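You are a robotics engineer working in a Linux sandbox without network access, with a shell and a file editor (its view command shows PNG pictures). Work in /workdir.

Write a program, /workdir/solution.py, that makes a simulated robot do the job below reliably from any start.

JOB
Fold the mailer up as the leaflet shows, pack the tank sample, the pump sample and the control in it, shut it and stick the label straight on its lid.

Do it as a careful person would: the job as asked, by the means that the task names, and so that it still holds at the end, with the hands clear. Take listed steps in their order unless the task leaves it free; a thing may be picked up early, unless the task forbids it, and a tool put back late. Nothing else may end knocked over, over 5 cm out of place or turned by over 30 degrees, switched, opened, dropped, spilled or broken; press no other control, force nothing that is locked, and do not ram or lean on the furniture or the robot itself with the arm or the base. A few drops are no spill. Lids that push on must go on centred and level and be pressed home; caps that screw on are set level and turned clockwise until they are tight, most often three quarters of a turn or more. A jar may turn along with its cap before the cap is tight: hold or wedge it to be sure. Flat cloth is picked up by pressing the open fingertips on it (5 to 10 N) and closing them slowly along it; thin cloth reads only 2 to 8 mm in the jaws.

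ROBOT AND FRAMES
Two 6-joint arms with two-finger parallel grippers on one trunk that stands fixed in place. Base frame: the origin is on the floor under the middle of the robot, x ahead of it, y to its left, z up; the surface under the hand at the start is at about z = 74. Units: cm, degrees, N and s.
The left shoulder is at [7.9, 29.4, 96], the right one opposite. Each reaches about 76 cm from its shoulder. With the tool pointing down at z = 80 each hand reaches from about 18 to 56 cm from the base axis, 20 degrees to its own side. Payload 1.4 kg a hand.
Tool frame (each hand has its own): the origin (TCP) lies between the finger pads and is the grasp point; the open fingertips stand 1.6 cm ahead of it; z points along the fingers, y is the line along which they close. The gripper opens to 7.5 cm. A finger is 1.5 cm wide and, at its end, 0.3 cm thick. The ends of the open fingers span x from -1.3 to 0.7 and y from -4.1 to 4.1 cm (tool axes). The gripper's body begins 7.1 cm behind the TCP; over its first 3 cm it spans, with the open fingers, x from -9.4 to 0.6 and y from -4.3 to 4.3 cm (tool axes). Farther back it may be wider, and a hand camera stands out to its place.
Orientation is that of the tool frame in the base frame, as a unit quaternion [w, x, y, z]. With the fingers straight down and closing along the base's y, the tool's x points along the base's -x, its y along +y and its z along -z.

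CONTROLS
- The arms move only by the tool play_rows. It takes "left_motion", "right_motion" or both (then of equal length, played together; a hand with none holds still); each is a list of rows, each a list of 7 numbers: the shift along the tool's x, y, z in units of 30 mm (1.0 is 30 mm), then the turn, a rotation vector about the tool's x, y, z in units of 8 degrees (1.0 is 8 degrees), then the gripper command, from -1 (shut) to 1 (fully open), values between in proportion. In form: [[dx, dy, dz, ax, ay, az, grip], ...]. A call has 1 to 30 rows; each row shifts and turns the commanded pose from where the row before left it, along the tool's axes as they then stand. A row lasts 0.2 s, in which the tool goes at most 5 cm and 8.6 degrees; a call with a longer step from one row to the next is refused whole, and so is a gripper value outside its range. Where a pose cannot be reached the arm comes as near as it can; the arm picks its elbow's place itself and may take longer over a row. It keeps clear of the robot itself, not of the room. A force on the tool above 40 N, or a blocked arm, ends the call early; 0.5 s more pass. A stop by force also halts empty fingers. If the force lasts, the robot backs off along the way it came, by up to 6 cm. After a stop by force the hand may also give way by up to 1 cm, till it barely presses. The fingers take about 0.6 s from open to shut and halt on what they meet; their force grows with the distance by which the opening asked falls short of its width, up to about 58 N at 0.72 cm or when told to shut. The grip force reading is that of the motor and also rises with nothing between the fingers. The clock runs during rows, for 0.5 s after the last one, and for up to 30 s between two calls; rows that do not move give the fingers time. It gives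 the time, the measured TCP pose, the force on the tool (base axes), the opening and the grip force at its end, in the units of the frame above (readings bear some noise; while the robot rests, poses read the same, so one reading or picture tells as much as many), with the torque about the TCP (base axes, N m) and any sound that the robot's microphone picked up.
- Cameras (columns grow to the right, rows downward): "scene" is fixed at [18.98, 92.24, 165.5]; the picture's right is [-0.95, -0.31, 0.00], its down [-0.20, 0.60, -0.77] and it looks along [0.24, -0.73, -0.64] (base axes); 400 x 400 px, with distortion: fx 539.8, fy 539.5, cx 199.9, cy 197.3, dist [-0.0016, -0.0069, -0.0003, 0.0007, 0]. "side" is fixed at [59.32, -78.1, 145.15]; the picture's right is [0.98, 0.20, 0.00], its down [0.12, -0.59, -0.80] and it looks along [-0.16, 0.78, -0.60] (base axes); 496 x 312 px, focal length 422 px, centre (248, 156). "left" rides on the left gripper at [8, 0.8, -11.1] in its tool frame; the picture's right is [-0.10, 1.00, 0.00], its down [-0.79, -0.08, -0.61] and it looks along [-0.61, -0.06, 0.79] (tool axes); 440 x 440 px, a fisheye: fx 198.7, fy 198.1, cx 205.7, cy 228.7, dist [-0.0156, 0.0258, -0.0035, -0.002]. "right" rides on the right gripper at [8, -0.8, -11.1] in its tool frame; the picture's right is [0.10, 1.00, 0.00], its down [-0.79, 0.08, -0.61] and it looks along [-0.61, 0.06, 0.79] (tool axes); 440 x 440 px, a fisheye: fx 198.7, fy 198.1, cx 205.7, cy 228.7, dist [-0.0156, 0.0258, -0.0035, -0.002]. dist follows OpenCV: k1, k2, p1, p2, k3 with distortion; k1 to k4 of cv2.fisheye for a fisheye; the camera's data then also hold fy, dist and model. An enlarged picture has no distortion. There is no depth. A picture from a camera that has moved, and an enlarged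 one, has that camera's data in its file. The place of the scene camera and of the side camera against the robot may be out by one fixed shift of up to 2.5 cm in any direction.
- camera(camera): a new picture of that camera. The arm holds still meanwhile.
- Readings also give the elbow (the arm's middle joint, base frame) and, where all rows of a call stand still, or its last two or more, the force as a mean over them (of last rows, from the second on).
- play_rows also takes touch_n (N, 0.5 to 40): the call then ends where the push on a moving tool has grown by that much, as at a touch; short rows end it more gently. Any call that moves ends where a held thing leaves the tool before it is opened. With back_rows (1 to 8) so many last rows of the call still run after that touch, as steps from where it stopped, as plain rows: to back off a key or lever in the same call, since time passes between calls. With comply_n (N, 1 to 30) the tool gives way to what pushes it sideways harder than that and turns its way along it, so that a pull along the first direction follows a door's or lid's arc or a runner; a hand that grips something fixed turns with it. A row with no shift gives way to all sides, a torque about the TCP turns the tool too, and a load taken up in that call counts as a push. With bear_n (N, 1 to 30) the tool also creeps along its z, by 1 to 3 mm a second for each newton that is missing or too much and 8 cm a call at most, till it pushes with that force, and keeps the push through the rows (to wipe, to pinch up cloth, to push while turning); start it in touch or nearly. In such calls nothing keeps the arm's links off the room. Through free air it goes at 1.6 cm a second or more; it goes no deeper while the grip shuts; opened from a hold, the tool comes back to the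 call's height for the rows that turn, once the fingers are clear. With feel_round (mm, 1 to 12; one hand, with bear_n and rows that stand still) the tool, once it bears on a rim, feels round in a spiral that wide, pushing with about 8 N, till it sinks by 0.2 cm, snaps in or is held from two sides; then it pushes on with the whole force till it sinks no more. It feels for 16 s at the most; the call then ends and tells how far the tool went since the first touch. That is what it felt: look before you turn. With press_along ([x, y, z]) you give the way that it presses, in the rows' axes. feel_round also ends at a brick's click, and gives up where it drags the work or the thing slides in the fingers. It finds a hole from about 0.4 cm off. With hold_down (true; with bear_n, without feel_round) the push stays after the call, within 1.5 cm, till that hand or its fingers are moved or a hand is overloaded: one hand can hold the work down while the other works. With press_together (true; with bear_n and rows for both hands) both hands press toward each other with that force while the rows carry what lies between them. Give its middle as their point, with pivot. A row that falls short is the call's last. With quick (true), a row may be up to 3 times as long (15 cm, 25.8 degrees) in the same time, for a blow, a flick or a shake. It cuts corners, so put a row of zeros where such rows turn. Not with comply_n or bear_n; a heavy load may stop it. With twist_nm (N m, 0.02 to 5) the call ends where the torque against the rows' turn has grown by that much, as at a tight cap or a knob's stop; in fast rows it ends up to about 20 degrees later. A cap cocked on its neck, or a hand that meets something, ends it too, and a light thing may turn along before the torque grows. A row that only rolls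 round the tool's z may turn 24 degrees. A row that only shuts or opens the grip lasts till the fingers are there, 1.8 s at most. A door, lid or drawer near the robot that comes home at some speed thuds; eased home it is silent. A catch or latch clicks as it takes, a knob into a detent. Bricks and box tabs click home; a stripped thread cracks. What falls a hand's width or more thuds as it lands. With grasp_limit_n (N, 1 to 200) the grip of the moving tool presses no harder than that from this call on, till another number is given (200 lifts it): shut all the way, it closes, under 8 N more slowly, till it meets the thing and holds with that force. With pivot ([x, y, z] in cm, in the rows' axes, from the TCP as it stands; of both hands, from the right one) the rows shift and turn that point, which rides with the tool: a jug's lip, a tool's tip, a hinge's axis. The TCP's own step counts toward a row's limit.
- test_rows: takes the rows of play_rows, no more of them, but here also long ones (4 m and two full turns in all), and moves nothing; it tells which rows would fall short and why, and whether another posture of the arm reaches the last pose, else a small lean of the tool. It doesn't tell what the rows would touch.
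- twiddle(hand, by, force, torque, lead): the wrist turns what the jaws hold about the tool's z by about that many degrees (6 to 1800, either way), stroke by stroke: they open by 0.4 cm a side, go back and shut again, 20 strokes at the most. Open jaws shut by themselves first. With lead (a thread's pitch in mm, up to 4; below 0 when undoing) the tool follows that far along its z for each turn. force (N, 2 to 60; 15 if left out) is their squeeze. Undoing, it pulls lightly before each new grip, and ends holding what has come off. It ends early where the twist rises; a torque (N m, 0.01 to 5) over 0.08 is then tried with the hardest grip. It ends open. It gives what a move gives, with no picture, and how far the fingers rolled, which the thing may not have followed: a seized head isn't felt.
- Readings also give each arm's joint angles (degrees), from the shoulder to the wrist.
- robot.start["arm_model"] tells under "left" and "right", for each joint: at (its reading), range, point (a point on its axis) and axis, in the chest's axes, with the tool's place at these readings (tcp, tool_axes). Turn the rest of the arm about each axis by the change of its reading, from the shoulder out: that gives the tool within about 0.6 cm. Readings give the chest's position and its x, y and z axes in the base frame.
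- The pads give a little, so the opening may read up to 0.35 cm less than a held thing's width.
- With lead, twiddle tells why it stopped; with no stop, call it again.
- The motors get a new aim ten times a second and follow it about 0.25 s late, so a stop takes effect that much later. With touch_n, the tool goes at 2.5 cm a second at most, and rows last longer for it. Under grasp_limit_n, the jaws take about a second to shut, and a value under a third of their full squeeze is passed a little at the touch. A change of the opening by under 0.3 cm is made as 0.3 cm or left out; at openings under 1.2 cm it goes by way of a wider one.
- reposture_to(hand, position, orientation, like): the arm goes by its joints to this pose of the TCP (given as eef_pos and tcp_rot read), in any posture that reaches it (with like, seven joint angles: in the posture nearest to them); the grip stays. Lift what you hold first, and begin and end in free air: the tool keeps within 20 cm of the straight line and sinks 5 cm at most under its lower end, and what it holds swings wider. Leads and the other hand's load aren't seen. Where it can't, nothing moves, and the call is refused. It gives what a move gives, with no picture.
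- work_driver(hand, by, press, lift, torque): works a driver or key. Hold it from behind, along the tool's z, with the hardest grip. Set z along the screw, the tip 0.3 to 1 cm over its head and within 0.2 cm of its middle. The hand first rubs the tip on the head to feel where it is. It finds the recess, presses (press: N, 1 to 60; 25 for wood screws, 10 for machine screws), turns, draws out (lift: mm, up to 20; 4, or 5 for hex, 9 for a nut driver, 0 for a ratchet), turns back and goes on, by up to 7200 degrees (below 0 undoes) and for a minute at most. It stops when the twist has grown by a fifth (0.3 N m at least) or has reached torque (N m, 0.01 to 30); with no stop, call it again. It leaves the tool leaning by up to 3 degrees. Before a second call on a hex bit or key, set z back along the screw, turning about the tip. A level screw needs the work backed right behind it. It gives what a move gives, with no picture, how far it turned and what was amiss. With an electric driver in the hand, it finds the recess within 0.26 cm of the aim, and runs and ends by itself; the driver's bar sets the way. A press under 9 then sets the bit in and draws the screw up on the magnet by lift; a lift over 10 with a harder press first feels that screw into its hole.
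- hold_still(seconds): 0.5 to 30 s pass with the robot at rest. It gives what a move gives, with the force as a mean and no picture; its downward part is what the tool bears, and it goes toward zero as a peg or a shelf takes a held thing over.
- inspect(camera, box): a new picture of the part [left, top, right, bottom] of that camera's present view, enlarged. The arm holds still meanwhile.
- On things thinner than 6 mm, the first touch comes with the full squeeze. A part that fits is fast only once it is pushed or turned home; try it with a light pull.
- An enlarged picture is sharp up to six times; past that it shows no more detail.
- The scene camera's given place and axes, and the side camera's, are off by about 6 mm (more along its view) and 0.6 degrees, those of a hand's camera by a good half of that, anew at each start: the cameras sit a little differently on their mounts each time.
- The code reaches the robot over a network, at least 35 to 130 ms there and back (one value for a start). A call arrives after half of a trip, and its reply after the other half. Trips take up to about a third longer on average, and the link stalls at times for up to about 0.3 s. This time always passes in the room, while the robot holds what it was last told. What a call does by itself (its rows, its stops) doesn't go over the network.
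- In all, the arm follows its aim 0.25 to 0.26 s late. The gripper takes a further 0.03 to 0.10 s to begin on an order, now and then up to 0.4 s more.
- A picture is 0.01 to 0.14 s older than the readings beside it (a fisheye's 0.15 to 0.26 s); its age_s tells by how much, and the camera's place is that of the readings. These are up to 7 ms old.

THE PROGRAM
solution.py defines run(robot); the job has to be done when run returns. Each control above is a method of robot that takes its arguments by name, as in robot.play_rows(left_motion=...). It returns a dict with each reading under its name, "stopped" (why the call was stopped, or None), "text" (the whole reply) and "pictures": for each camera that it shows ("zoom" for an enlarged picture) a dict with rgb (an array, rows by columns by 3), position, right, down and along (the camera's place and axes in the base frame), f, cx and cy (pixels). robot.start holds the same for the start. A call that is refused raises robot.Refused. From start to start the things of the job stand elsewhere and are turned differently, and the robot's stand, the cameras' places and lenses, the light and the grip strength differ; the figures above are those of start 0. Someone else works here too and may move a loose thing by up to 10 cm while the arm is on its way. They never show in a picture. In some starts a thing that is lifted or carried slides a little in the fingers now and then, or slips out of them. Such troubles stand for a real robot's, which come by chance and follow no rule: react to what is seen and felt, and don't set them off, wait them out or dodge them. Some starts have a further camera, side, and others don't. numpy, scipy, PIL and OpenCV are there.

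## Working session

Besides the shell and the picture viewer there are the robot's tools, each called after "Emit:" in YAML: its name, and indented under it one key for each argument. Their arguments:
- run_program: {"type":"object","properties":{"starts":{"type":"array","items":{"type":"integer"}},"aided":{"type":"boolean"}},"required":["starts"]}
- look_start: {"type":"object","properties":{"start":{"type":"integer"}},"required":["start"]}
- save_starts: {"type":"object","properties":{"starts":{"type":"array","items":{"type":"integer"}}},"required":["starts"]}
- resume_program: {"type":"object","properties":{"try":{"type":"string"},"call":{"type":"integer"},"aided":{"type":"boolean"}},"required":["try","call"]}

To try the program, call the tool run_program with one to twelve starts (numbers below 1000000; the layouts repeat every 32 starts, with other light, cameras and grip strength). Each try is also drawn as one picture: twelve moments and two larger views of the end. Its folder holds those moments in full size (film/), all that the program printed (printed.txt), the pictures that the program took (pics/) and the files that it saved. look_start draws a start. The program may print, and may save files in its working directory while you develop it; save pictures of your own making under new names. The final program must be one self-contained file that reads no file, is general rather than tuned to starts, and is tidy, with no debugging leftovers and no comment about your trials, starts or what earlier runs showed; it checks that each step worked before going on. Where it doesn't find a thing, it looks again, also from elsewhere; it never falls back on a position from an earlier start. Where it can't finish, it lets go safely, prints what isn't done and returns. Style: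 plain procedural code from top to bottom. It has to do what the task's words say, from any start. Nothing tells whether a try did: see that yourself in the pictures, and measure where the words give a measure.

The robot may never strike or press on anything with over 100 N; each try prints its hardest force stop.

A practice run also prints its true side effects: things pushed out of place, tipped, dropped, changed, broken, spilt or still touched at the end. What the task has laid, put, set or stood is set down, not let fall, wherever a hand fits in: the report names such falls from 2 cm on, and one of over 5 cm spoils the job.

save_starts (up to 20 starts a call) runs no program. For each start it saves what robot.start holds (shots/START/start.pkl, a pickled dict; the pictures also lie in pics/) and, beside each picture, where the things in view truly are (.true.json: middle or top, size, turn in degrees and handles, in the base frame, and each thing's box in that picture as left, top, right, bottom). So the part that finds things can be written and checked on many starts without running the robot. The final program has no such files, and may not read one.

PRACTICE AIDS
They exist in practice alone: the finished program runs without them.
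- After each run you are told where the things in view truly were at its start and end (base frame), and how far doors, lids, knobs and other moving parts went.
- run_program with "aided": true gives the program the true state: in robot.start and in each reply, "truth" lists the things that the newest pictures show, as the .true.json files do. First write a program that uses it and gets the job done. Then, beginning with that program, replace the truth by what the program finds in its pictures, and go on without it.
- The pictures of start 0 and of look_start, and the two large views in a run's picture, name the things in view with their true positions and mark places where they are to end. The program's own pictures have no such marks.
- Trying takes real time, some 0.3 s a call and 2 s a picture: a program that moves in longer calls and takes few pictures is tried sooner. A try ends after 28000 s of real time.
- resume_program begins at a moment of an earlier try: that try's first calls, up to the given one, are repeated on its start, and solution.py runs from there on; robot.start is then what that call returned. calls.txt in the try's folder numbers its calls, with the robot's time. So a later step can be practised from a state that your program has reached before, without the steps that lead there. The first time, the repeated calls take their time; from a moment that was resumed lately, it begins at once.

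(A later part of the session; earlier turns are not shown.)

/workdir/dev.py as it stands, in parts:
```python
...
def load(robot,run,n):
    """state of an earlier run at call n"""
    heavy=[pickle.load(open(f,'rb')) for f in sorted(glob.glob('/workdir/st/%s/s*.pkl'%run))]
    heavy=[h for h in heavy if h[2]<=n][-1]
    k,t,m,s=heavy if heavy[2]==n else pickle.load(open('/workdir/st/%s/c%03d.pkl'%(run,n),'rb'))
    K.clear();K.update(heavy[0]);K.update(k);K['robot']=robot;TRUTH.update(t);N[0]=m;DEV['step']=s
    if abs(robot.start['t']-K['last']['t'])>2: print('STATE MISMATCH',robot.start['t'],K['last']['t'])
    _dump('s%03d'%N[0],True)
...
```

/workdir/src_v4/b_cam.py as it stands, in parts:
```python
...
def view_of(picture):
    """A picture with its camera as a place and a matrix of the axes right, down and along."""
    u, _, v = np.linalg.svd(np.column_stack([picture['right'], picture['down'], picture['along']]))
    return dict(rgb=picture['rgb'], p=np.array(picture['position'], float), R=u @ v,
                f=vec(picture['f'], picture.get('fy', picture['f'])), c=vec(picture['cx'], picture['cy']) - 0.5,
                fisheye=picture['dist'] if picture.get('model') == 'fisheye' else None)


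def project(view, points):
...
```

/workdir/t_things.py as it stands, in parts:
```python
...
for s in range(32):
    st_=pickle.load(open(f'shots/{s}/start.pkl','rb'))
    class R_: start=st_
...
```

View /workdir/v/a.png

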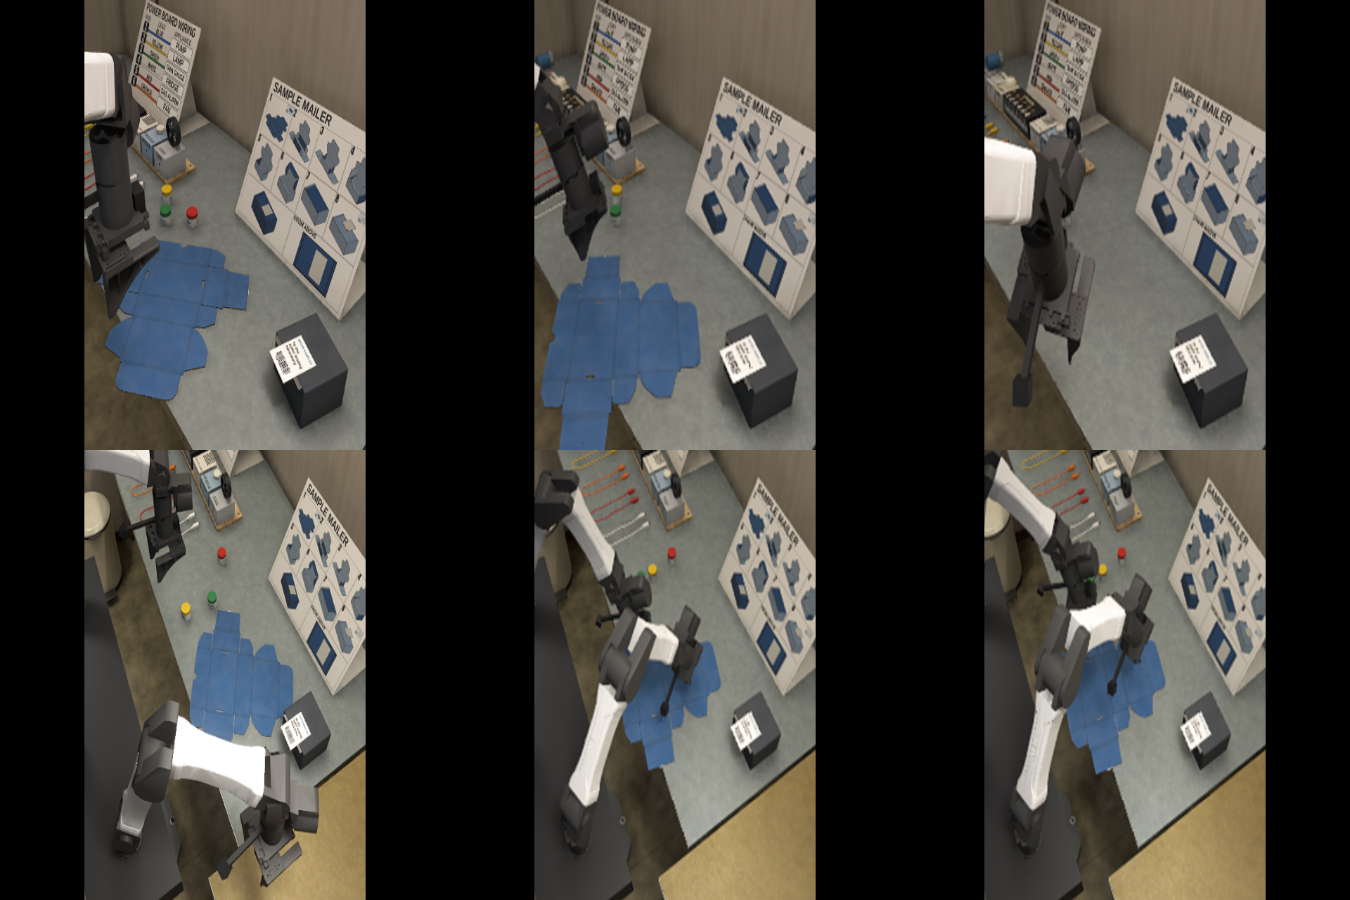

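```bash
cd /workdir; cat src/b_cam.py | head -120; ls shots | wc -l; ls shots | tr '\n' ' '; cat t_truth.py
```

```text
# ---------------------------------------------------------------- cameras

def view_of(picture):
    """A picture with its camera as a place and a matrix of the axes right, down and along."""
    u, _, v = np.linalg.svd(np.column_stack([picture['right'], picture['down'], picture['along']]))
    return dict(rgb=picture['rgb'], p=np.array(picture['position'], float), R=u @ v,
                f=vec(picture['f'], picture.get('fy', picture['f'])), c=vec(picture['cx'], picture['cy']) - 0.5,
                fisheye=picture['dist'] if picture.get('model') == 'fisheye' else None)


def project(view, points):
    X = (np.atleast_2d(points) - view['p']) @ view['R']
    if view['fisheye'] is None:
        return X[:, :2] / np.maximum(X[:, 2:], 1e-3) * view['f'] + view['c']
    k = view['fisheye']
    r = np.hypot(X[:, 0], X[:, 1]) + 1e-9
    t = np.minimum(np.arctan2(r, X[:, 2]), 1.45)
    s = t * t
    return X[:, :2] * (t * (1 + s * (k[0] + s * (k[1] + s * (k[2] + s * k[3])))) / r)[:, None] * view['f'] + view['c']


def rays(view, pixels):
    m = (np.atleast_2d(pixels) - view['c']) / view['f']
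    r = np.linalg.norm(m, axis=1) + 1e-9
    t = np.arctan(r)
    if view['fisheye'] is not None:
        k, t = view['fisheye'], r
        for _ in range(5):
            s = np.minimum(t * t, 2.1)
            t = r / (1 + s * (k[0] + s * (k[1] + s * (k[2] + s * k[3]))))
    return np.column_stack([m * (np.sin(t) / r)[:, None], np.cos(t)]) @ view['R'].T


def on_level(view, pixels, z):
    d = rays(view, pixels)
    return view['p'] + d * ((z - view['p'][2]) / np.minimum(d[:, 2], -1e-3))[:, None]


def in_picture(view, pixels):
    h, w = view['rgb'].shape[:2]
    inside = (pixels[:, 0] > 3) & (pixels[:, 0] < w - 4) & (pixels[:, 1] > 3) & (pixels[:, 1] < h - 4)
    if view['fisheye'] is not None:
        inside &= np.linalg.norm((pixels - view['c']) / view['f'], axis=1) < 1.07
    return inside


def nudged(view, x):
    """The view with its camera shifted by x[:3] and turned by x[3:]."""
    return dict(view, p=view['p'] + x[:3], R=turn(x[3:]) @ view['R'])


def hand_view(hand, picture):
    """A hand camera's picture with the readings and the camera's given place in the tool frame."""
    view = view_of(picture)
    p, R, q = reading(hand)
    view.update(hand=hand, reading=(p, R, q), width=width(hand), mount=(R.T @ (view['p'] - p), R.T @ view['R']))
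    return placed(view)


def placed(view, error=None):
    """A hand camera's view, put where the calibration says that the camera is."""
    e = K['error'][view['hand']] if error is None else error
    p, R = true_pose(view['hand'], *view['reading'], e)
    return dict(view, p=p + R @ (view['mount'][0] + e[18:21]), R=R @ turn(e[21:24]) @ view['mount'][1], tool=(p, R))


def aim_of(camera):
    """A camera as it now stands, with an old picture."""
    view = K['cameras'][camera]
    return with_arms(placed(dict(view, reading=reading(camera))) if camera in HANDS else nudged(view, K['fixed'][camera]))


def look(camera, at=None, size=46.0):
    """A new view. A fixed camera's view can be enlarged to so many cm round a point."""
    if camera in HANDS:
        return with_arms(hand_view(camera, call('camera', camera=camera)['pictures'][camera]))
    whole, box = aim_of(camera), (0, 0, 0, 0)
    if at is not None:
        u, half = project(whole, at)[0], size / 2 * whole['f'][0] / np.linalg.norm(at - whole['p'])
        box = np.clip(np.r_[u - half, u + half], 0, np.tile(whole['rgb'].shape[1::-1], 2)).astype(int).tolist()
    if min(box[2] - box[0], box[3] - box[1]) > 20:
        picture = call('inspect', camera=camera, box=box)['pictures']['zoom']
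    else:
        picture = call('camera', camera=camera)['pictures'][camera]
    return with_arms(nudged(view_of(picture), K['fixed'][camera]))


def with_arms(view):
    return dict(view, arms=np.vstack([arm_balls(hand, reading(hand)[2], width(hand), 1) for hand in HANDS]))


def share_shown(view, points):
    """The share of some points that is in a view's picture and not behind an arm."""
    sights, balls, radii = points - view['p'], view['arms'][:, :3] - view['p'], view['arms'][:, 3]
    distances, ball_distances = np.linalg.norm(sights, axis=1)[:, None], np.linalg.norm(balls, axis=1)
    along = sights / distances @ balls.T
    behind = (ball_distances ** 2 - along ** 2 < radii ** 2) & (along > 0) & (along < distances) & (ball_distances > radii + 2)
    return (in_picture(view, project(view, points)) & ~behind.any(1)).mean()


def fixed_views(at=None, size=46.0):
    return [look(camera, at, size) for camera in K['fixed']]


def showing(points):
    """The cameras that show a good part of some points, each with its share. A hand that pushes is too bent to measure with."""
    cameras = list(K['fixed']) + [hand for hand in HANDS if not K['push'][hand].any() and hand != K['holder']]
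    shares = {camera: share_shown(aim_of(camera), points) for camera in cameras}
    return {camera: share for camera, share in shares.items() if share > 0.25}


def views_of(points, margin=8.0):
    middle = (points.min(0) + points.max(0)) / 2
    return [look(camera, middle, 2 * np.linalg.norm(points - middle, axis=1).max() + margin) for camera in showing(points)]


def blueness(rgb):
    f = rgb.astype(np.float32)
32
0 1 10 11 12 13 14 15 16 17 18 19 2 20 21 22 23 24 25 26 27 28 29 3 30 31 4 5 6 7 8 9 import json,glob
def truth(s):
    T={}
    for f in sorted(glob.glob('/workdir/shots/%d/pics/*.true.json'%s)):
        d=json.load(open(f))
        for t in (d if isinstance(d,list) else d.get('things',d)): T[t['name']]=t
    return T
```

```bash
cd /workdir; cat src/d_things.py src/g_jars.py; cat dry.py
```

```text
# ---------------------------------------------------------------- seeing the jars and the label

JARS = ('tank sample', 'pump sample', 'control')
CAP = JAR_HEIGHT - 0.45
LABEL_HALF = vec(3.0, 4.0)


def cap_colour(rgb, name):
    """How much each pixel has the colour of a jar's cap (yellow, red or green), from 0 to 1."""
    f = cv2.GaussianBlur(rgb.astype(np.float32), (0, 0), 0.7)
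    r, g, b = np.moveaxis(f / (f.sum(2, keepdims=True) + 15), 2, 0)
    strength = (np.minimum(g - b, 0.42 - 3 * np.abs(r - g - 0.09)) / 0.25, (r - np.maximum(g, b)) / 0.36, (g - np.maximum(r, b)) / 0.15)
    return np.clip(strength[JARS.index(name)], 0, 1)


def best_place(views, images, z, shape, near=None, radius=0.0):
    """Where on a level a shape fits the views' images best: the place, and the mean fit in the views that show it."""
    fits, shares = [], []
    for view, image in zip(views, images):
        seen = table_map(view, view['open'], z)
        shares.append(np.clip(cv2.filter2D(seen, -1, np.abs(shape) / np.abs(shape).sum()) * 3 - 1.8, 0, 1))
        fits.append(cv2.filter2D(table_map(view, image, z) * seen, -1, shape) * shares[-1])
    fit = sum(fits) / (np.maximum(sum(shares), 1) + 0.25)
    x, y = np.mgrid[0:100:0.5, -60:70:0.5]
    fit[(x < 15) | (x > 85)] = -1
    if near is not None:
        fit[np.hypot(x - near[0], y - near[1]) > radius] = -1
    k = np.unravel_index(np.argmax(fit), fit.shape)
    return vec(x[k], y[k]), fit[k]


def uncovered(view):
    return view if 'open' in view else dict(view, open=unhidden(view).astype(np.float32))


def find_jar(views, name, near=None, radius=0.0, foot=0.0):
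    """Where a jar stands, with its foot so far over the table; None if the views do not show it."""
    views, z = [uncovered(view) for view in views], TABLE + foot + CAP
    images = [cap_colour(view['rgb'], name) for view in views]
    r = np.hypot(*np.mgrid[-4:4.1:0.5, -4:4.1:0.5])
    disc, ring = r < 1.6, (r > 2.6) & (r < 3.6)
    spot, fit = best_place(views, images, z, np.float32(disc / disc.sum() - 1.3 * ring / ring.sum()), near, radius)
    if fit < 0.42:
        return None
    offsets, middles = np.mgrid[-3.4:3.5:0.1, -3.4:3.5:0.1].reshape(2, -1).T, []
    offsets = offsets[np.linalg.norm(offsets, axis=1) < 3.4]
    for view, image in zip(views, images):
        u = project(view, np.column_stack([spot + offsets, np.full(len(offsets), z)]))
        colour = sample(image, u)
        cap = colour > (np.percentile(colour, 90) + np.percentile(colour, 20)) / 2
        if np.percentile(colour, 90) > 0.5 and 800 < cap.sum() < 2200:
            whole = sample(view['open'], u[cap]).mean()
            middles.append((spot + offsets[cap].mean(0), (whole ** 8 + 0.01) / np.linalg.norm(view['p'] - vec(*spot, z)) ** 3))
    return np.average([m for m, _ in middles], 0, [w for _, w in middles]) if middles else spot


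def whiteness(view, size):
    """How white each pixel is, with print filled in; a pixel is so many cm wide."""
    f = cv2.GaussianBlur(view['rgb'].min(2).astype(np.float32), (0, 0), 0.6)
    return cv2.morphologyEx(f / np.percentile(f, 99.5), cv2.MORPH_CLOSE, np.ones((2 * int(0.35 / size) + 1,) * 2))


def pixel_size(view, point):
    return np.linalg.norm(point - view['p']) / view['f'][0]


def search_label(views, near=None, radius=0.0):
    """Poses at which something white lies on something dark like the label on its feeder, the likeliest first."""
    images = [np.clip(whiteness(view, 0.17), 0.25, 1) for view in views]
    grid, found = np.mgrid[-11:11.1:0.5, -11:11.1:0.5].transpose(1, 2, 0), []
    for yaw in range(-170, -9, 10):
        x, y = np.moveaxis(grid @ spin(UP, yaw)[:2, :2], 2, 0)
        white = (np.abs(x) < 2.8) & (np.abs(y) < 3.8)
        dark = (np.abs(x) < 5.4) & (y > -0.8) & (y < 9.3) & ((np.abs(x) > 3.5) | (y > 4.5))
        rim_ = (np.abs(x) < 4.4) & (np.abs(y) < 5.4) & ((np.abs(x) > 3.3) | (np.abs(y) > 4.3))
        shape = white / white.sum() - 0.7 * dark / dark.sum() - 0.5 * rim_ / rim_.sum()
        spot, fit = best_place(views, images, TABLE + FEEDER_HEIGHT, np.float32(shape), near, radius)
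        found.append((fit, (*spot, yaw)))
    return [vec(*pose) for fit, pose in sorted(found, reverse=True)[:6] if fit > 0.18]


def fit_label(views, origin, axes, spread):
    """Fit the label's frame to its edges, within a spread of shifts and turns along its own axes.

    Returns the frame and the share of the unhidden edge that was found."""
    edge = rim([(-3, -4), (3, -4), (3, 4), (-3, 4)], 0.25)
    edge = edge[(np.abs(edge[:, 0, :2]) < LABEL_HALF - 0.3).any(1)]
    views, spread, x = [dict(uncovered(view), white=whiteness(view, pixel_size(view, origin))) for view in views], np.array(spread, float), np.zeros(6)

    def frame_at(x):
        return origin + axes @ x[:3], axes @ turn(np.radians(x[3:]))

    def misfit(x, marks):
        p, A = frame_at(x)
        return np.concatenate([((project(view, p + local @ A.T) - found) * n).sum(1) * size / 0.15
                               for view, local, found, n, size in marks] + [x / spread * 0.5])

    for reach in (1.4, 0.8, 0.45, 0.25):
        (p, A), marks, shown = frame_at(x), [], 0
        for view in views:
            size = pixel_size(view, p)
            u, n = picture_normals(view, p + edge[:, 0] @ A.T, edge[:, 1] @ A.T, edge[:, 2] @ A.T)
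            found, fall, before = find_steps(view['white'], u, n, float(max(2, round(reach / size))))
            free = sample(view['open'], u) > 0.5
            good = free & (fall > 0.07) & (before > 0.45)
            marks.append((view, edge[good, 0], found[good], n[good], size))
            shown += free.sum()
        fit = least_squares(misfit, x, args=(marks,), loss='cauchy', f_scale=max(0.7, reach / 0.4), x_scale=spread)
        x = fit.x
    return *frame_at(x), (np.abs(fit.fun[:-6]) < 1).sum() / max(shown, 40)


def find_label(views, near=None, radius=0.0):
    """The label's pose on its feeder; None if the views do not show it."""
    views = [uncovered(view) for view in views]
    fits = [fit_label(views, origin + FEEDER_HEIGHT * UP, axes, (1, 1, 0.03, 0.1, 0.1, 10))
            for origin, axes in map(frame_of, search_label(views, near, radius))]
    p, A, share = max(fits, key=lambda fit: fit[2], default=(None, None, 0))
    return vec(p[0], p[1], np.degrees(np.arctan2(A[1, 0], A[0, 0]))) if share > 0.5 else None


# ---------------------------------------------------------------- jars

# The TCP's height over a held jar's foot, the jars' places across the mailer, and how the hand may lean.
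JAR_GRIP, SEATS, LEANS = 2.9, dict(zip(JARS, (4.3, 0.1, -4.1))), (28, 35, 42, 48)


def jar_tool(azimuth, lean):
    return spin(UP, azimuth) @ tool((tan(lean), tan(4), -1), (-1, 0, 0))


def jar_stop(spot, azimuth, lean, foot=0.0, opening=0):
    return vec(*spot[:2], TABLE + foot + JAR_GRIP), jar_tool(azimuth, lean), opening


def jar_approach(spot, others, leans):
    """The best way for the left hand to stand at a jar: its merit, azimuth and lean."""
    blocks, best = [jar_block(other) for other in others] + mailer_blocks() + [TRUNK], (-np.inf, 0, 0)
    for lean in leans:
        for azimuth in sorted(range(-110, 111, 20), key=abs):
            stop = jar_stop(spot, azimuth, lean, 0, 5.6)
            merit = min(16, 12 * min(gap(hand_balls(*backed(stop, by)), blocks) for by in (0, 4)) + 2) - 0.3 * (lean - 28)
            if merit > best[0]:
                best = max(best, (min(merit, slack('left', *stop[:2]), slack('left', *backed(stop, 7)[:2])), azimuth, lean))
    return best


def search_jar(name):
    """Look for a jar all over the table, from further places if need be."""
    K['jars'].pop(name, None)
    views = [overview('left')] + fixed_views()
    spot = find_jar(views, name)
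    if spot is None:
        park('left')
        spot = find_jar(views + fixed_views() + [look('left')], name)
    need(spot is not None, f'the {name} is not in view')
    K['jars'][name] = spot


def pick_jar(name, leans=LEANS):
    """Take a jar from the table, after a last look from close by. Returns the hand's azimuth and lean."""
    for _ in range(4):
        spot = K['jars'][name]
        merit, azimuth, lean = jar_approach(spot, [other for key, other in K['jars'].items() if key != name], leans)
        need(merit > -3, f'the {name} stands where the left hand cannot take it')
        travel('left', backed(jar_stop(spot, azimuth, lean, 0, OPEN), 7), rest=1)
        seen = find_jar([look('left')], name, spot, 13)
        if seen is None:
            search_jar(name)
            continue
        K['jars'][name] = seen
        if np.linalg.norm(seen - spot) < 1.5:
            settle('left')
            stop = jar_stop(seen, azimuth, lean)
            follow('left', [backed(stop, 5, 5.6), backed(stop, 0, 5.6)], speed=1.5)
            set_jaws('left', 0, rest=4, grasp_limit_n=25)
            if 2.9 < width('left') < 4:
                K['load'] = name
                del K['jars'][name]
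                return azimuth, lean
            set_jaws('left', 5.6, grasp_limit_n=200)
            follow('left', [backed(stop, 7, OPEN)])
    raise Trouble(f'the {name} could not be taken')


def carry_jar(spots, azimuths, lean):
    """Carry the held jar through spots, as low as the other jars allow, with the hand turned as given at each."""
    line = np.vstack([np.linspace(a, b, 20) for a, b in zip(spots, spots[1:])])
    height = 4.8 if any(np.linalg.norm(line - other, axis=1).min() < 7.5 for other in K['jars'].values()) else 2.0
    steps = np.column_stack([spots, azimuths])
    stops = [jar_stop(step[:2], step[2], lean, height) for a, b in zip(steps, steps[1:]) for step in np.linspace(a, b, 3)]
    K['way_down'] = [stops[0], jar_stop(spots[0], azimuths[0], lean)]
    follow('left', stops[:1], speed=1.2, carrying=True)
    follow('left', stops[1:], speed=2.5, turning=7, carrying=True)
    K['way_down'] = stops[::-1] + K['way_down'][1:]
    need(width('left') > 2.9, f"the {K['load']} slipped out")


def set_jar_down(stop, opening):
    p, R, _ = stop
    move('left', p + 0.8 * UP, R, speed=1.2, carrying=True)
    if fell_behind('left'):
        move('left', p + 0.8 * UP, R, speed=1.2, carrying=True)
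    settle('left')
    move('left', p, speed=0.4, push=-2 * UP, rest=1)
    set_jaws('left', opening, grasp_limit_n=200, push=0)
    K.update(load=None, way_down=[])
    follow('left', [backed(stop, 4, opening), (p - 4 * R[:, 2] + 6 * UP, R, opening)], speed=2, rest=1)


def bare_table(views):
    """A map (as of table_map) of how far each place is from anything that does not look like the table."""
    votes = 0
    for view in map(uncovered, views):
        seen = table_map(view, view['open']) > 0.9
        colour = np.log(np.stack([table_map(view, channel) for channel in cv2.split(cv2.GaussianBlur(view['rgb'], (0, 0), 1).astype(np.float32))], 2) + 8)
        x, y = np.mgrid[0:100:0.5, -60:70:0.5]
        sure = seen & (np.abs(x - 50) < 12) & (y > 0) & (y < 35) & (colour[..., 2] - colour[..., 0] < 0.25)
        if sure.sum() > 200:
            tint = colour - colour.mean(2, keepdims=True)
            rough = cv2.morphologyEx(colour.mean(2), cv2.MORPH_GRADIENT, np.ones((3, 3)))
            plain = (np.abs(tint - np.median(tint[sure], 0)).max(2) < 0.1) & (rough < 0.2)
            votes = votes + seen * np.where(plain, 1.0, -1.0)
    return cv2.distanceTransform(np.uint8(cv2.medianBlur(np.uint8(votes > 0), 3)), cv2.DIST_L2, 3) / 2


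def shift_jar(name, now, later):
    """Set a jar at a handy place out of the way of some balls, if it can be also of those to come later."""
    others, lying, spots = [other for key, other in K['jars'].items() if key != name], mailer_balls(), []
    for spot in np.mgrid[24:70:2.0, 6:50:2.0].reshape(2, -1).T:
        block, room = [jar_block(spot)], K['bare'][int(2 * spot[0]), int(2 * spot[1] + 120)]
        if room > 3 and min([np.linalg.norm(spot - other) for other in others] + [9]) > 5.5 and min(gap(now, block), gap(lying, block)) > 1.3:
            spots.append((8 * min(gap(later, block), 2.5) + 2 * min(room, 5) - 0.1 * np.linalg.norm(spot - (50, 22)), tuple(spot)))
    ways = ((vec(*spot), jar_approach(spot, others, LEANS[:2])) for _, spot in sorted(spots, reverse=True)[:40])
    spot = next((spot for spot, way_ in ways if way_[0] > 8), None)
    need(spot is not None, f'there is no free place for the {name}')
    azimuth, lean = pick_jar(name)
    turned = jar_approach(spot, others, (lean,))[1]
    carry_jar([where('left')[0][:2], spot], (azimuth, turned), lean)
    set_jar_down(jar_stop(spot, turned, lean), 5.6)
    K['jars'][name] = spot


def clear_jars(now, later):
    now, later = (balls[balls[:, 2] - balls[:, 3] < TABLE + JAR_HEIGHT + 1.5] for balls in (now, np.vstack([later, mailer_balls()])))
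    for name in sorted(K['jars'], key=lambda name: -K['jars'][name][0]):
        if gap(now, [jar_block(K['jars'][name])]) < 0.8:
            shift_jar(name, now, later)


def pack_jar(name):
    """Set a jar on its seat in the mailer. One that needs the hand to lean too far for that is first brought nearer."""
    if jar_approach(K['jars'][name], [other for key, other in K['jars'].items() if key != name], LEANS[:2])[0] < 3:
        lane = np.vstack([mailer_balls(), [(*place(-16, y, 3), 6) for y in (0, 5)]])
        shift_jar(name, lane, lane)
    azimuth, lean = pick_jar(name, LEANS[:2])
    x, y, _ = (where('left')[0] - place(0, 0, 0)) @ frame_of(K['pose'])[1]
    round_wing = [place(x, y, 0), place(min(x, -23), max(y, 0), 0), place(-23, -0.3, 0), place(-16.5, -0.3, 0)]
    carry_jar([spot[:2] for spot in round_wing], (azimuth, azimuth, K['pose'][2], K['pose'][2]), lean)
    refit(back=4)
    need(near_site(K['sites']['lid'], 1.6), 'the mailer has been moved')
    door, seat = place(-13.5, -0.3, 0), place(SEATS[name], 0, 0)
    follow('left', [jar_stop(door, K['pose'][2], lean, 7.2), jar_stop(seat, K['pose'][2], lean, 7.2)], speed=2.5, carrying=True)
    K['way_down'] = [jar_stop(seat, K['pose'][2], lean, CARD)]
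    set_jar_down(K['way_down'][0], 4.4)
    views = [look('left')] + fixed_views(place(0, 0, 3), 30)
    if find_jar(views, name, seat, 2.5, CARD) is not None:
        K['packed'].append(name)
    follow('left', [jar_stop(place(-22, -0.3, 0), K['pose'][2], lean, 9, OPEN)], rest=1)
# kinematic dry run of the whole job with vision replaced by the truth
import sys,glob,pickle,time
G={}
for f in sorted(glob.glob('/workdir/src/*.py')): exec(compile(open(f).read(),f,'exec'),G)
globals().update({k:v for k,v in G.items() if not k.startswith('__')})
from t_truth import truth
np.set_printoptions(precision=1,suppress=True,linewidth=200,formatter={'float':lambda x:'%g'%round(x+0.0,1)})
import os,traceback;NOSIDE=os.environ.get('NOSIDE')
class Fake:
    class Refused(Exception): pass
    def __init__(s,start):
        s.start=start;s.r={k:v for k,v in start.items() if k!='pictures'};s.r['t']=0;s.cmd={};s.log={};s.step='';s.calls=0;s.why={};s.pics=0
    def note(s,k,v,tag=''):
        d=s.log.setdefault(s.step,{})
        if v<d.get(k,99):
            d[k]=v
            if v<3: s.why[s.step,k]=tag+'/'.join('%s%d'%(f.name[:9],f.lineno) for f in traceback.extract_stack()[3:] if '/src/' in f.filename and f.name not in('call','play','follow','move','shift'))[-34:]
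    def setp(s,h,p,R,w=None):
        q,miss=inverse(h,p,R,reading(h)[2]);s.cmd[h]=(p,R)
        if miss>0.9 and os.environ.get('V') and 'v' not in s.log:
            s.log['v']={};print('MISS',h,p,np.degrees(reading(h)[2]),np.degrees(q),[(f.name,f.lineno) for f in traceback.extract_stack()[2:-4]])
        lim=K['arm'][h]['range'];s.note('slack',-10*miss if miss>0.9 else np.degrees(np.minimum(q-lim[:,0],lim[:,1]-q)).min(),'%s%d:'%(h[0],np.minimum(q-lim[:,0],lim[:,1]-q).argmin()))
        x,y,z,ww=Rotation.from_matrix(R).as_quat();a=np.zeros(7);a[JOINTS]=np.degrees(q)
        s.r.update({h+'_eef_pos':p,h+'_tcp_rot':[ww,x,y,z],h+'_joint angles':a});K['last']=s.r
        if w is not None: s.r[h+'_width']=max(w,3.5 if s.step in('x',) or K.get('jarmode') else 0.5)
    def play_rows(s,**a):
        s.calls+=1;n=len(a.get('left_motion') or a.get('right_motion'));s.r['t']+=0.2*n+0.7
        for i in range(n):
            for h in HANDS:
                if h+'_motion' in a:
                    r=np.array(a[h+'_motion'][i]);p,R=s.cmd.get(h) or reading(h)[:2]
                    s.setp(h,p+R@r[:3]*3,R@turn(np.radians(r[3:6]*8)),(r[6]+1)/2*7.5)
            if i%2==0 or i==n-1:
                B={h:arm_balls(h,reading(h)[2],width(h)) for h in HANDS}
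                for h in HANDS:
                    if K['label'] is not None and s.step!='stick_label': s.note('feeder',gap(B[h],[feeder_block()]))
                    if K['jars'] and not K.get('jarmode'): s.note('jars',gap(B[h],[jar_block(j) for j in K['jars'].values()]))
                    s.note('trunk',gap(B[h][12:],[TRUNK]))
                s.note('arms',gap_between(*B.values()))
        return dict(s.r,stopped=None,text='heard click' if a.get('grasp_limit_n')==30 else '')
    def reposture_to(s,**a): return dict(s.r,stopped=None,text='')
def dry(n,verbose=True):
    st=pickle.load(open(f'/workdir/shots/{n}/start.pkl','rb'));T=truth(n);rb=Fake(st);begin(rb);K['last']=rb.r
    P=vec(*T['mailer']['centre'][:2],T['mailer']['yaw']);K['pose']=P
    def pics(k): rb.pics+=k
    def fake_refit(*a,**k):
        pts=mailer_balls()[:,:3];s=sum(showing(pts).values())
        if a and s<0.7: peek(a[0]);s=sum(showing(pts).values());rb.peeks+=1
        for n_ in set(k)-{'others'}: K['folds'].setdefault(n_.replace('_',' '),0)
        rb.note('shown',s);pics(len(showing(pts)))
    rb.peeks=0
    if NOSIDE: del K['fixed']['side']
    G.update(look=lambda *a:pics(1),fixed_views=lambda *a:[pics(2)],refit=fake_refit,
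      find_jar=lambda v,name,near=None,*a:(vec(*T[name]['centre'][:2]) if near is None else near[:2]),find_label=lambda *a:vec(*T['label']['centre'][:2],T['label']['yaw']),measure_label_grip=lambda g:g)
    x,y=np.mgrid[0:100:0.5,-60:70:0.5];edge=mailer_balls()[:,0].min()-1
    ymax=max(37,max(T[j]['centre'][1] for j in JARS)+4)
    if 'white lead' in T: ymax=min(c[1] for c in T['white lead']['corners'])
    G['bare_table']=lambda v:cv2.distanceTransform(np.uint8((x>edge)&(x<edge+43+10*(y>24))&(y<ymax-3*(x>edge+30))),cv2.DIST_L2,3)/2
    moves=[]
    for nm in('clear_jars','pack_jar'):
        def wrapd(f):
            def g(*a):
                K['jarmode']=True
                try: return f(*a)
                finally: K['jarmode']=False
            return g
        G[nm]=wrapd(globals()[nm])
    G['carry_jar']=lambda a,b,*r:(moves.append('%s%s'%(K['load'][0],a[-1])) if rb.step!='pack_jars' else 0,carry_jar(a,b,*r))[1]
    G['drag_blank']=lambda p:(drag_blank(p),moves.append('drag%s'%K['pose']))[0]
    sq=[]
    G['print']=lambda *a:sq.append('%s:%s%s'%(rb.step[:12],a[1][0],a[2]))
    K['swing']={h:best_swing(h) for h in HANDS};play({h:way_out(h) for h in HANDS});t0=time.time()
    try:
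        for step in STEPS[1:]:
            rb.step=step.__name__;step()
    except Trouble as e: print('  TROUBLE',rb.step,e)
    print(n,' '.join('%s%s'%(k[0],v) for k,v in K.get('sites',{}).items()),*moves,'t=%d calls=%d pics=%d peeks=%d swing=%s cpu=%d'%(rb.r['t'],rb.calls,rb.pics,rb.peeks,list(K['swing'].values()),time.time()-t0))
    lim=dict(shown=0.6,slack=3,feeder=0.7,jars=0.5,trunk=0.5,arms=-1.2)
    bad=['%s:%s=%.1f%s'%(s_[:14],k,v,'(%s)'%rb.why.get((s_,k)) if os.environ.get('V') else '') for s_,d in rb.log.items() for k,v in d.items() if v<lim[k]]
    if bad or sq: print('     ',*bad,'| squeeze' if sq else '',*sq)
if __name__=='__main__':
    for n in (map(int,sys.argv[1:]) if sys.argv[1:] else range(32)): dry(n)
```

```bash
cd /workdir; cat > t_edge0.py <<'E'
from dev import *
import sys
out=[]
for s in range(int(sys.argv[1]),int(sys.argv[2])):
    st=pickle.load(open(f'shots/{s}/start.pkl','rb'));v=view_of(st['pictures']['scene'])
    x,y=np.mgrid[80:10:-0.25,60:-50:-0.25];u=project(v,np.column_stack([x.ravel(),y.ravel(),np.full(x.size,74.)]))
    im=cv2.remap(v['rgb'],np.float32(u[:,0].reshape(x.shape)),np.float32(u[:,1].reshape(x.shape)),cv2.INTER_CUBIC)[:,:,::-1]
    im=np.uint8(255*(im/255.)**0.7).copy()
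    for X in (20,30,40,50,60):
        r=int((80-X)*4)
        for c in range(0,440,20): im[r,c:c+4]=(0,255,255) if X!=40 else (0,0,255)
        cv2.putText(im,str(X),(0,r),0,0.35,(0,255,255))
    cv2.putText(im,str(s),(400,20),0,0.6,(255,255,255));out.append(im)
cv2.imwrite('v/a.png',np.vstack([np.hstack(out[i:i+4]) for i in range(0,len(out),4)]))
E
python3 t_edge0.py 0 16
```

```text
(no output)
```

View /workdir/v/a.png

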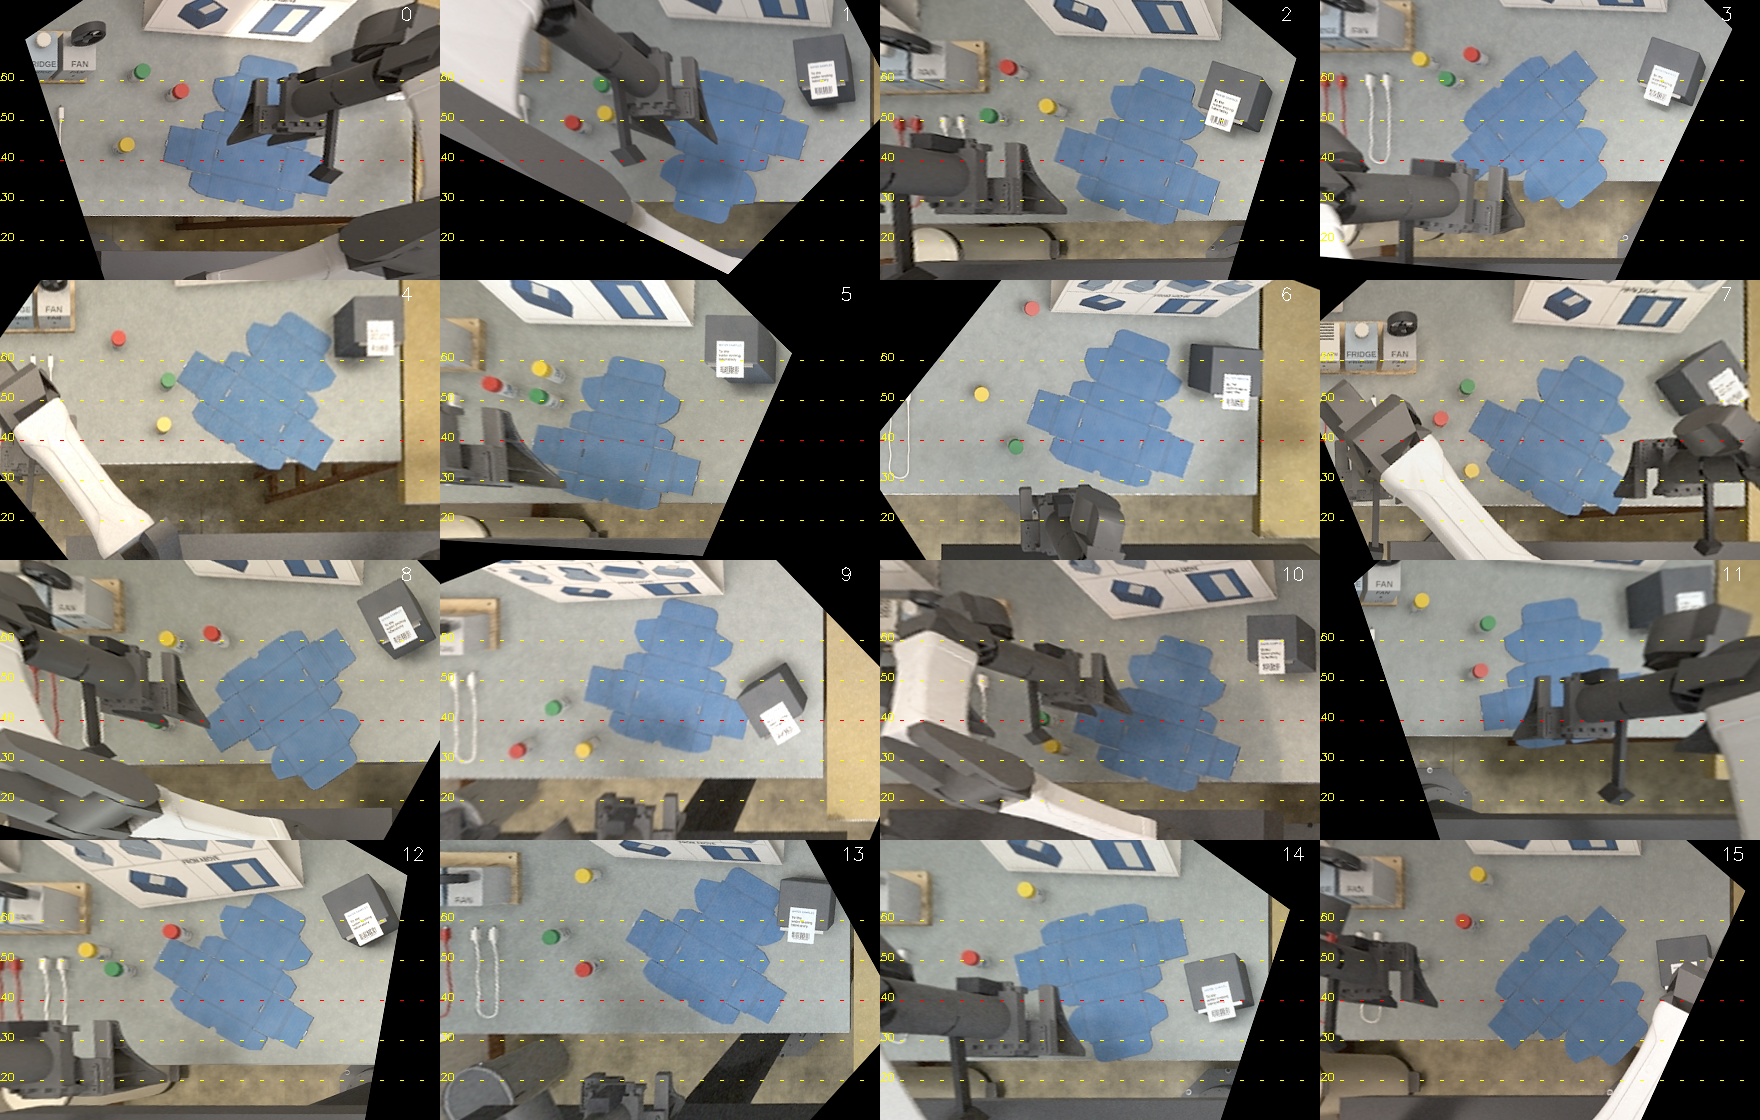

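```bash
cd /workdir; python3 t_edge0.py 16 32
```

```text
(no output)
```

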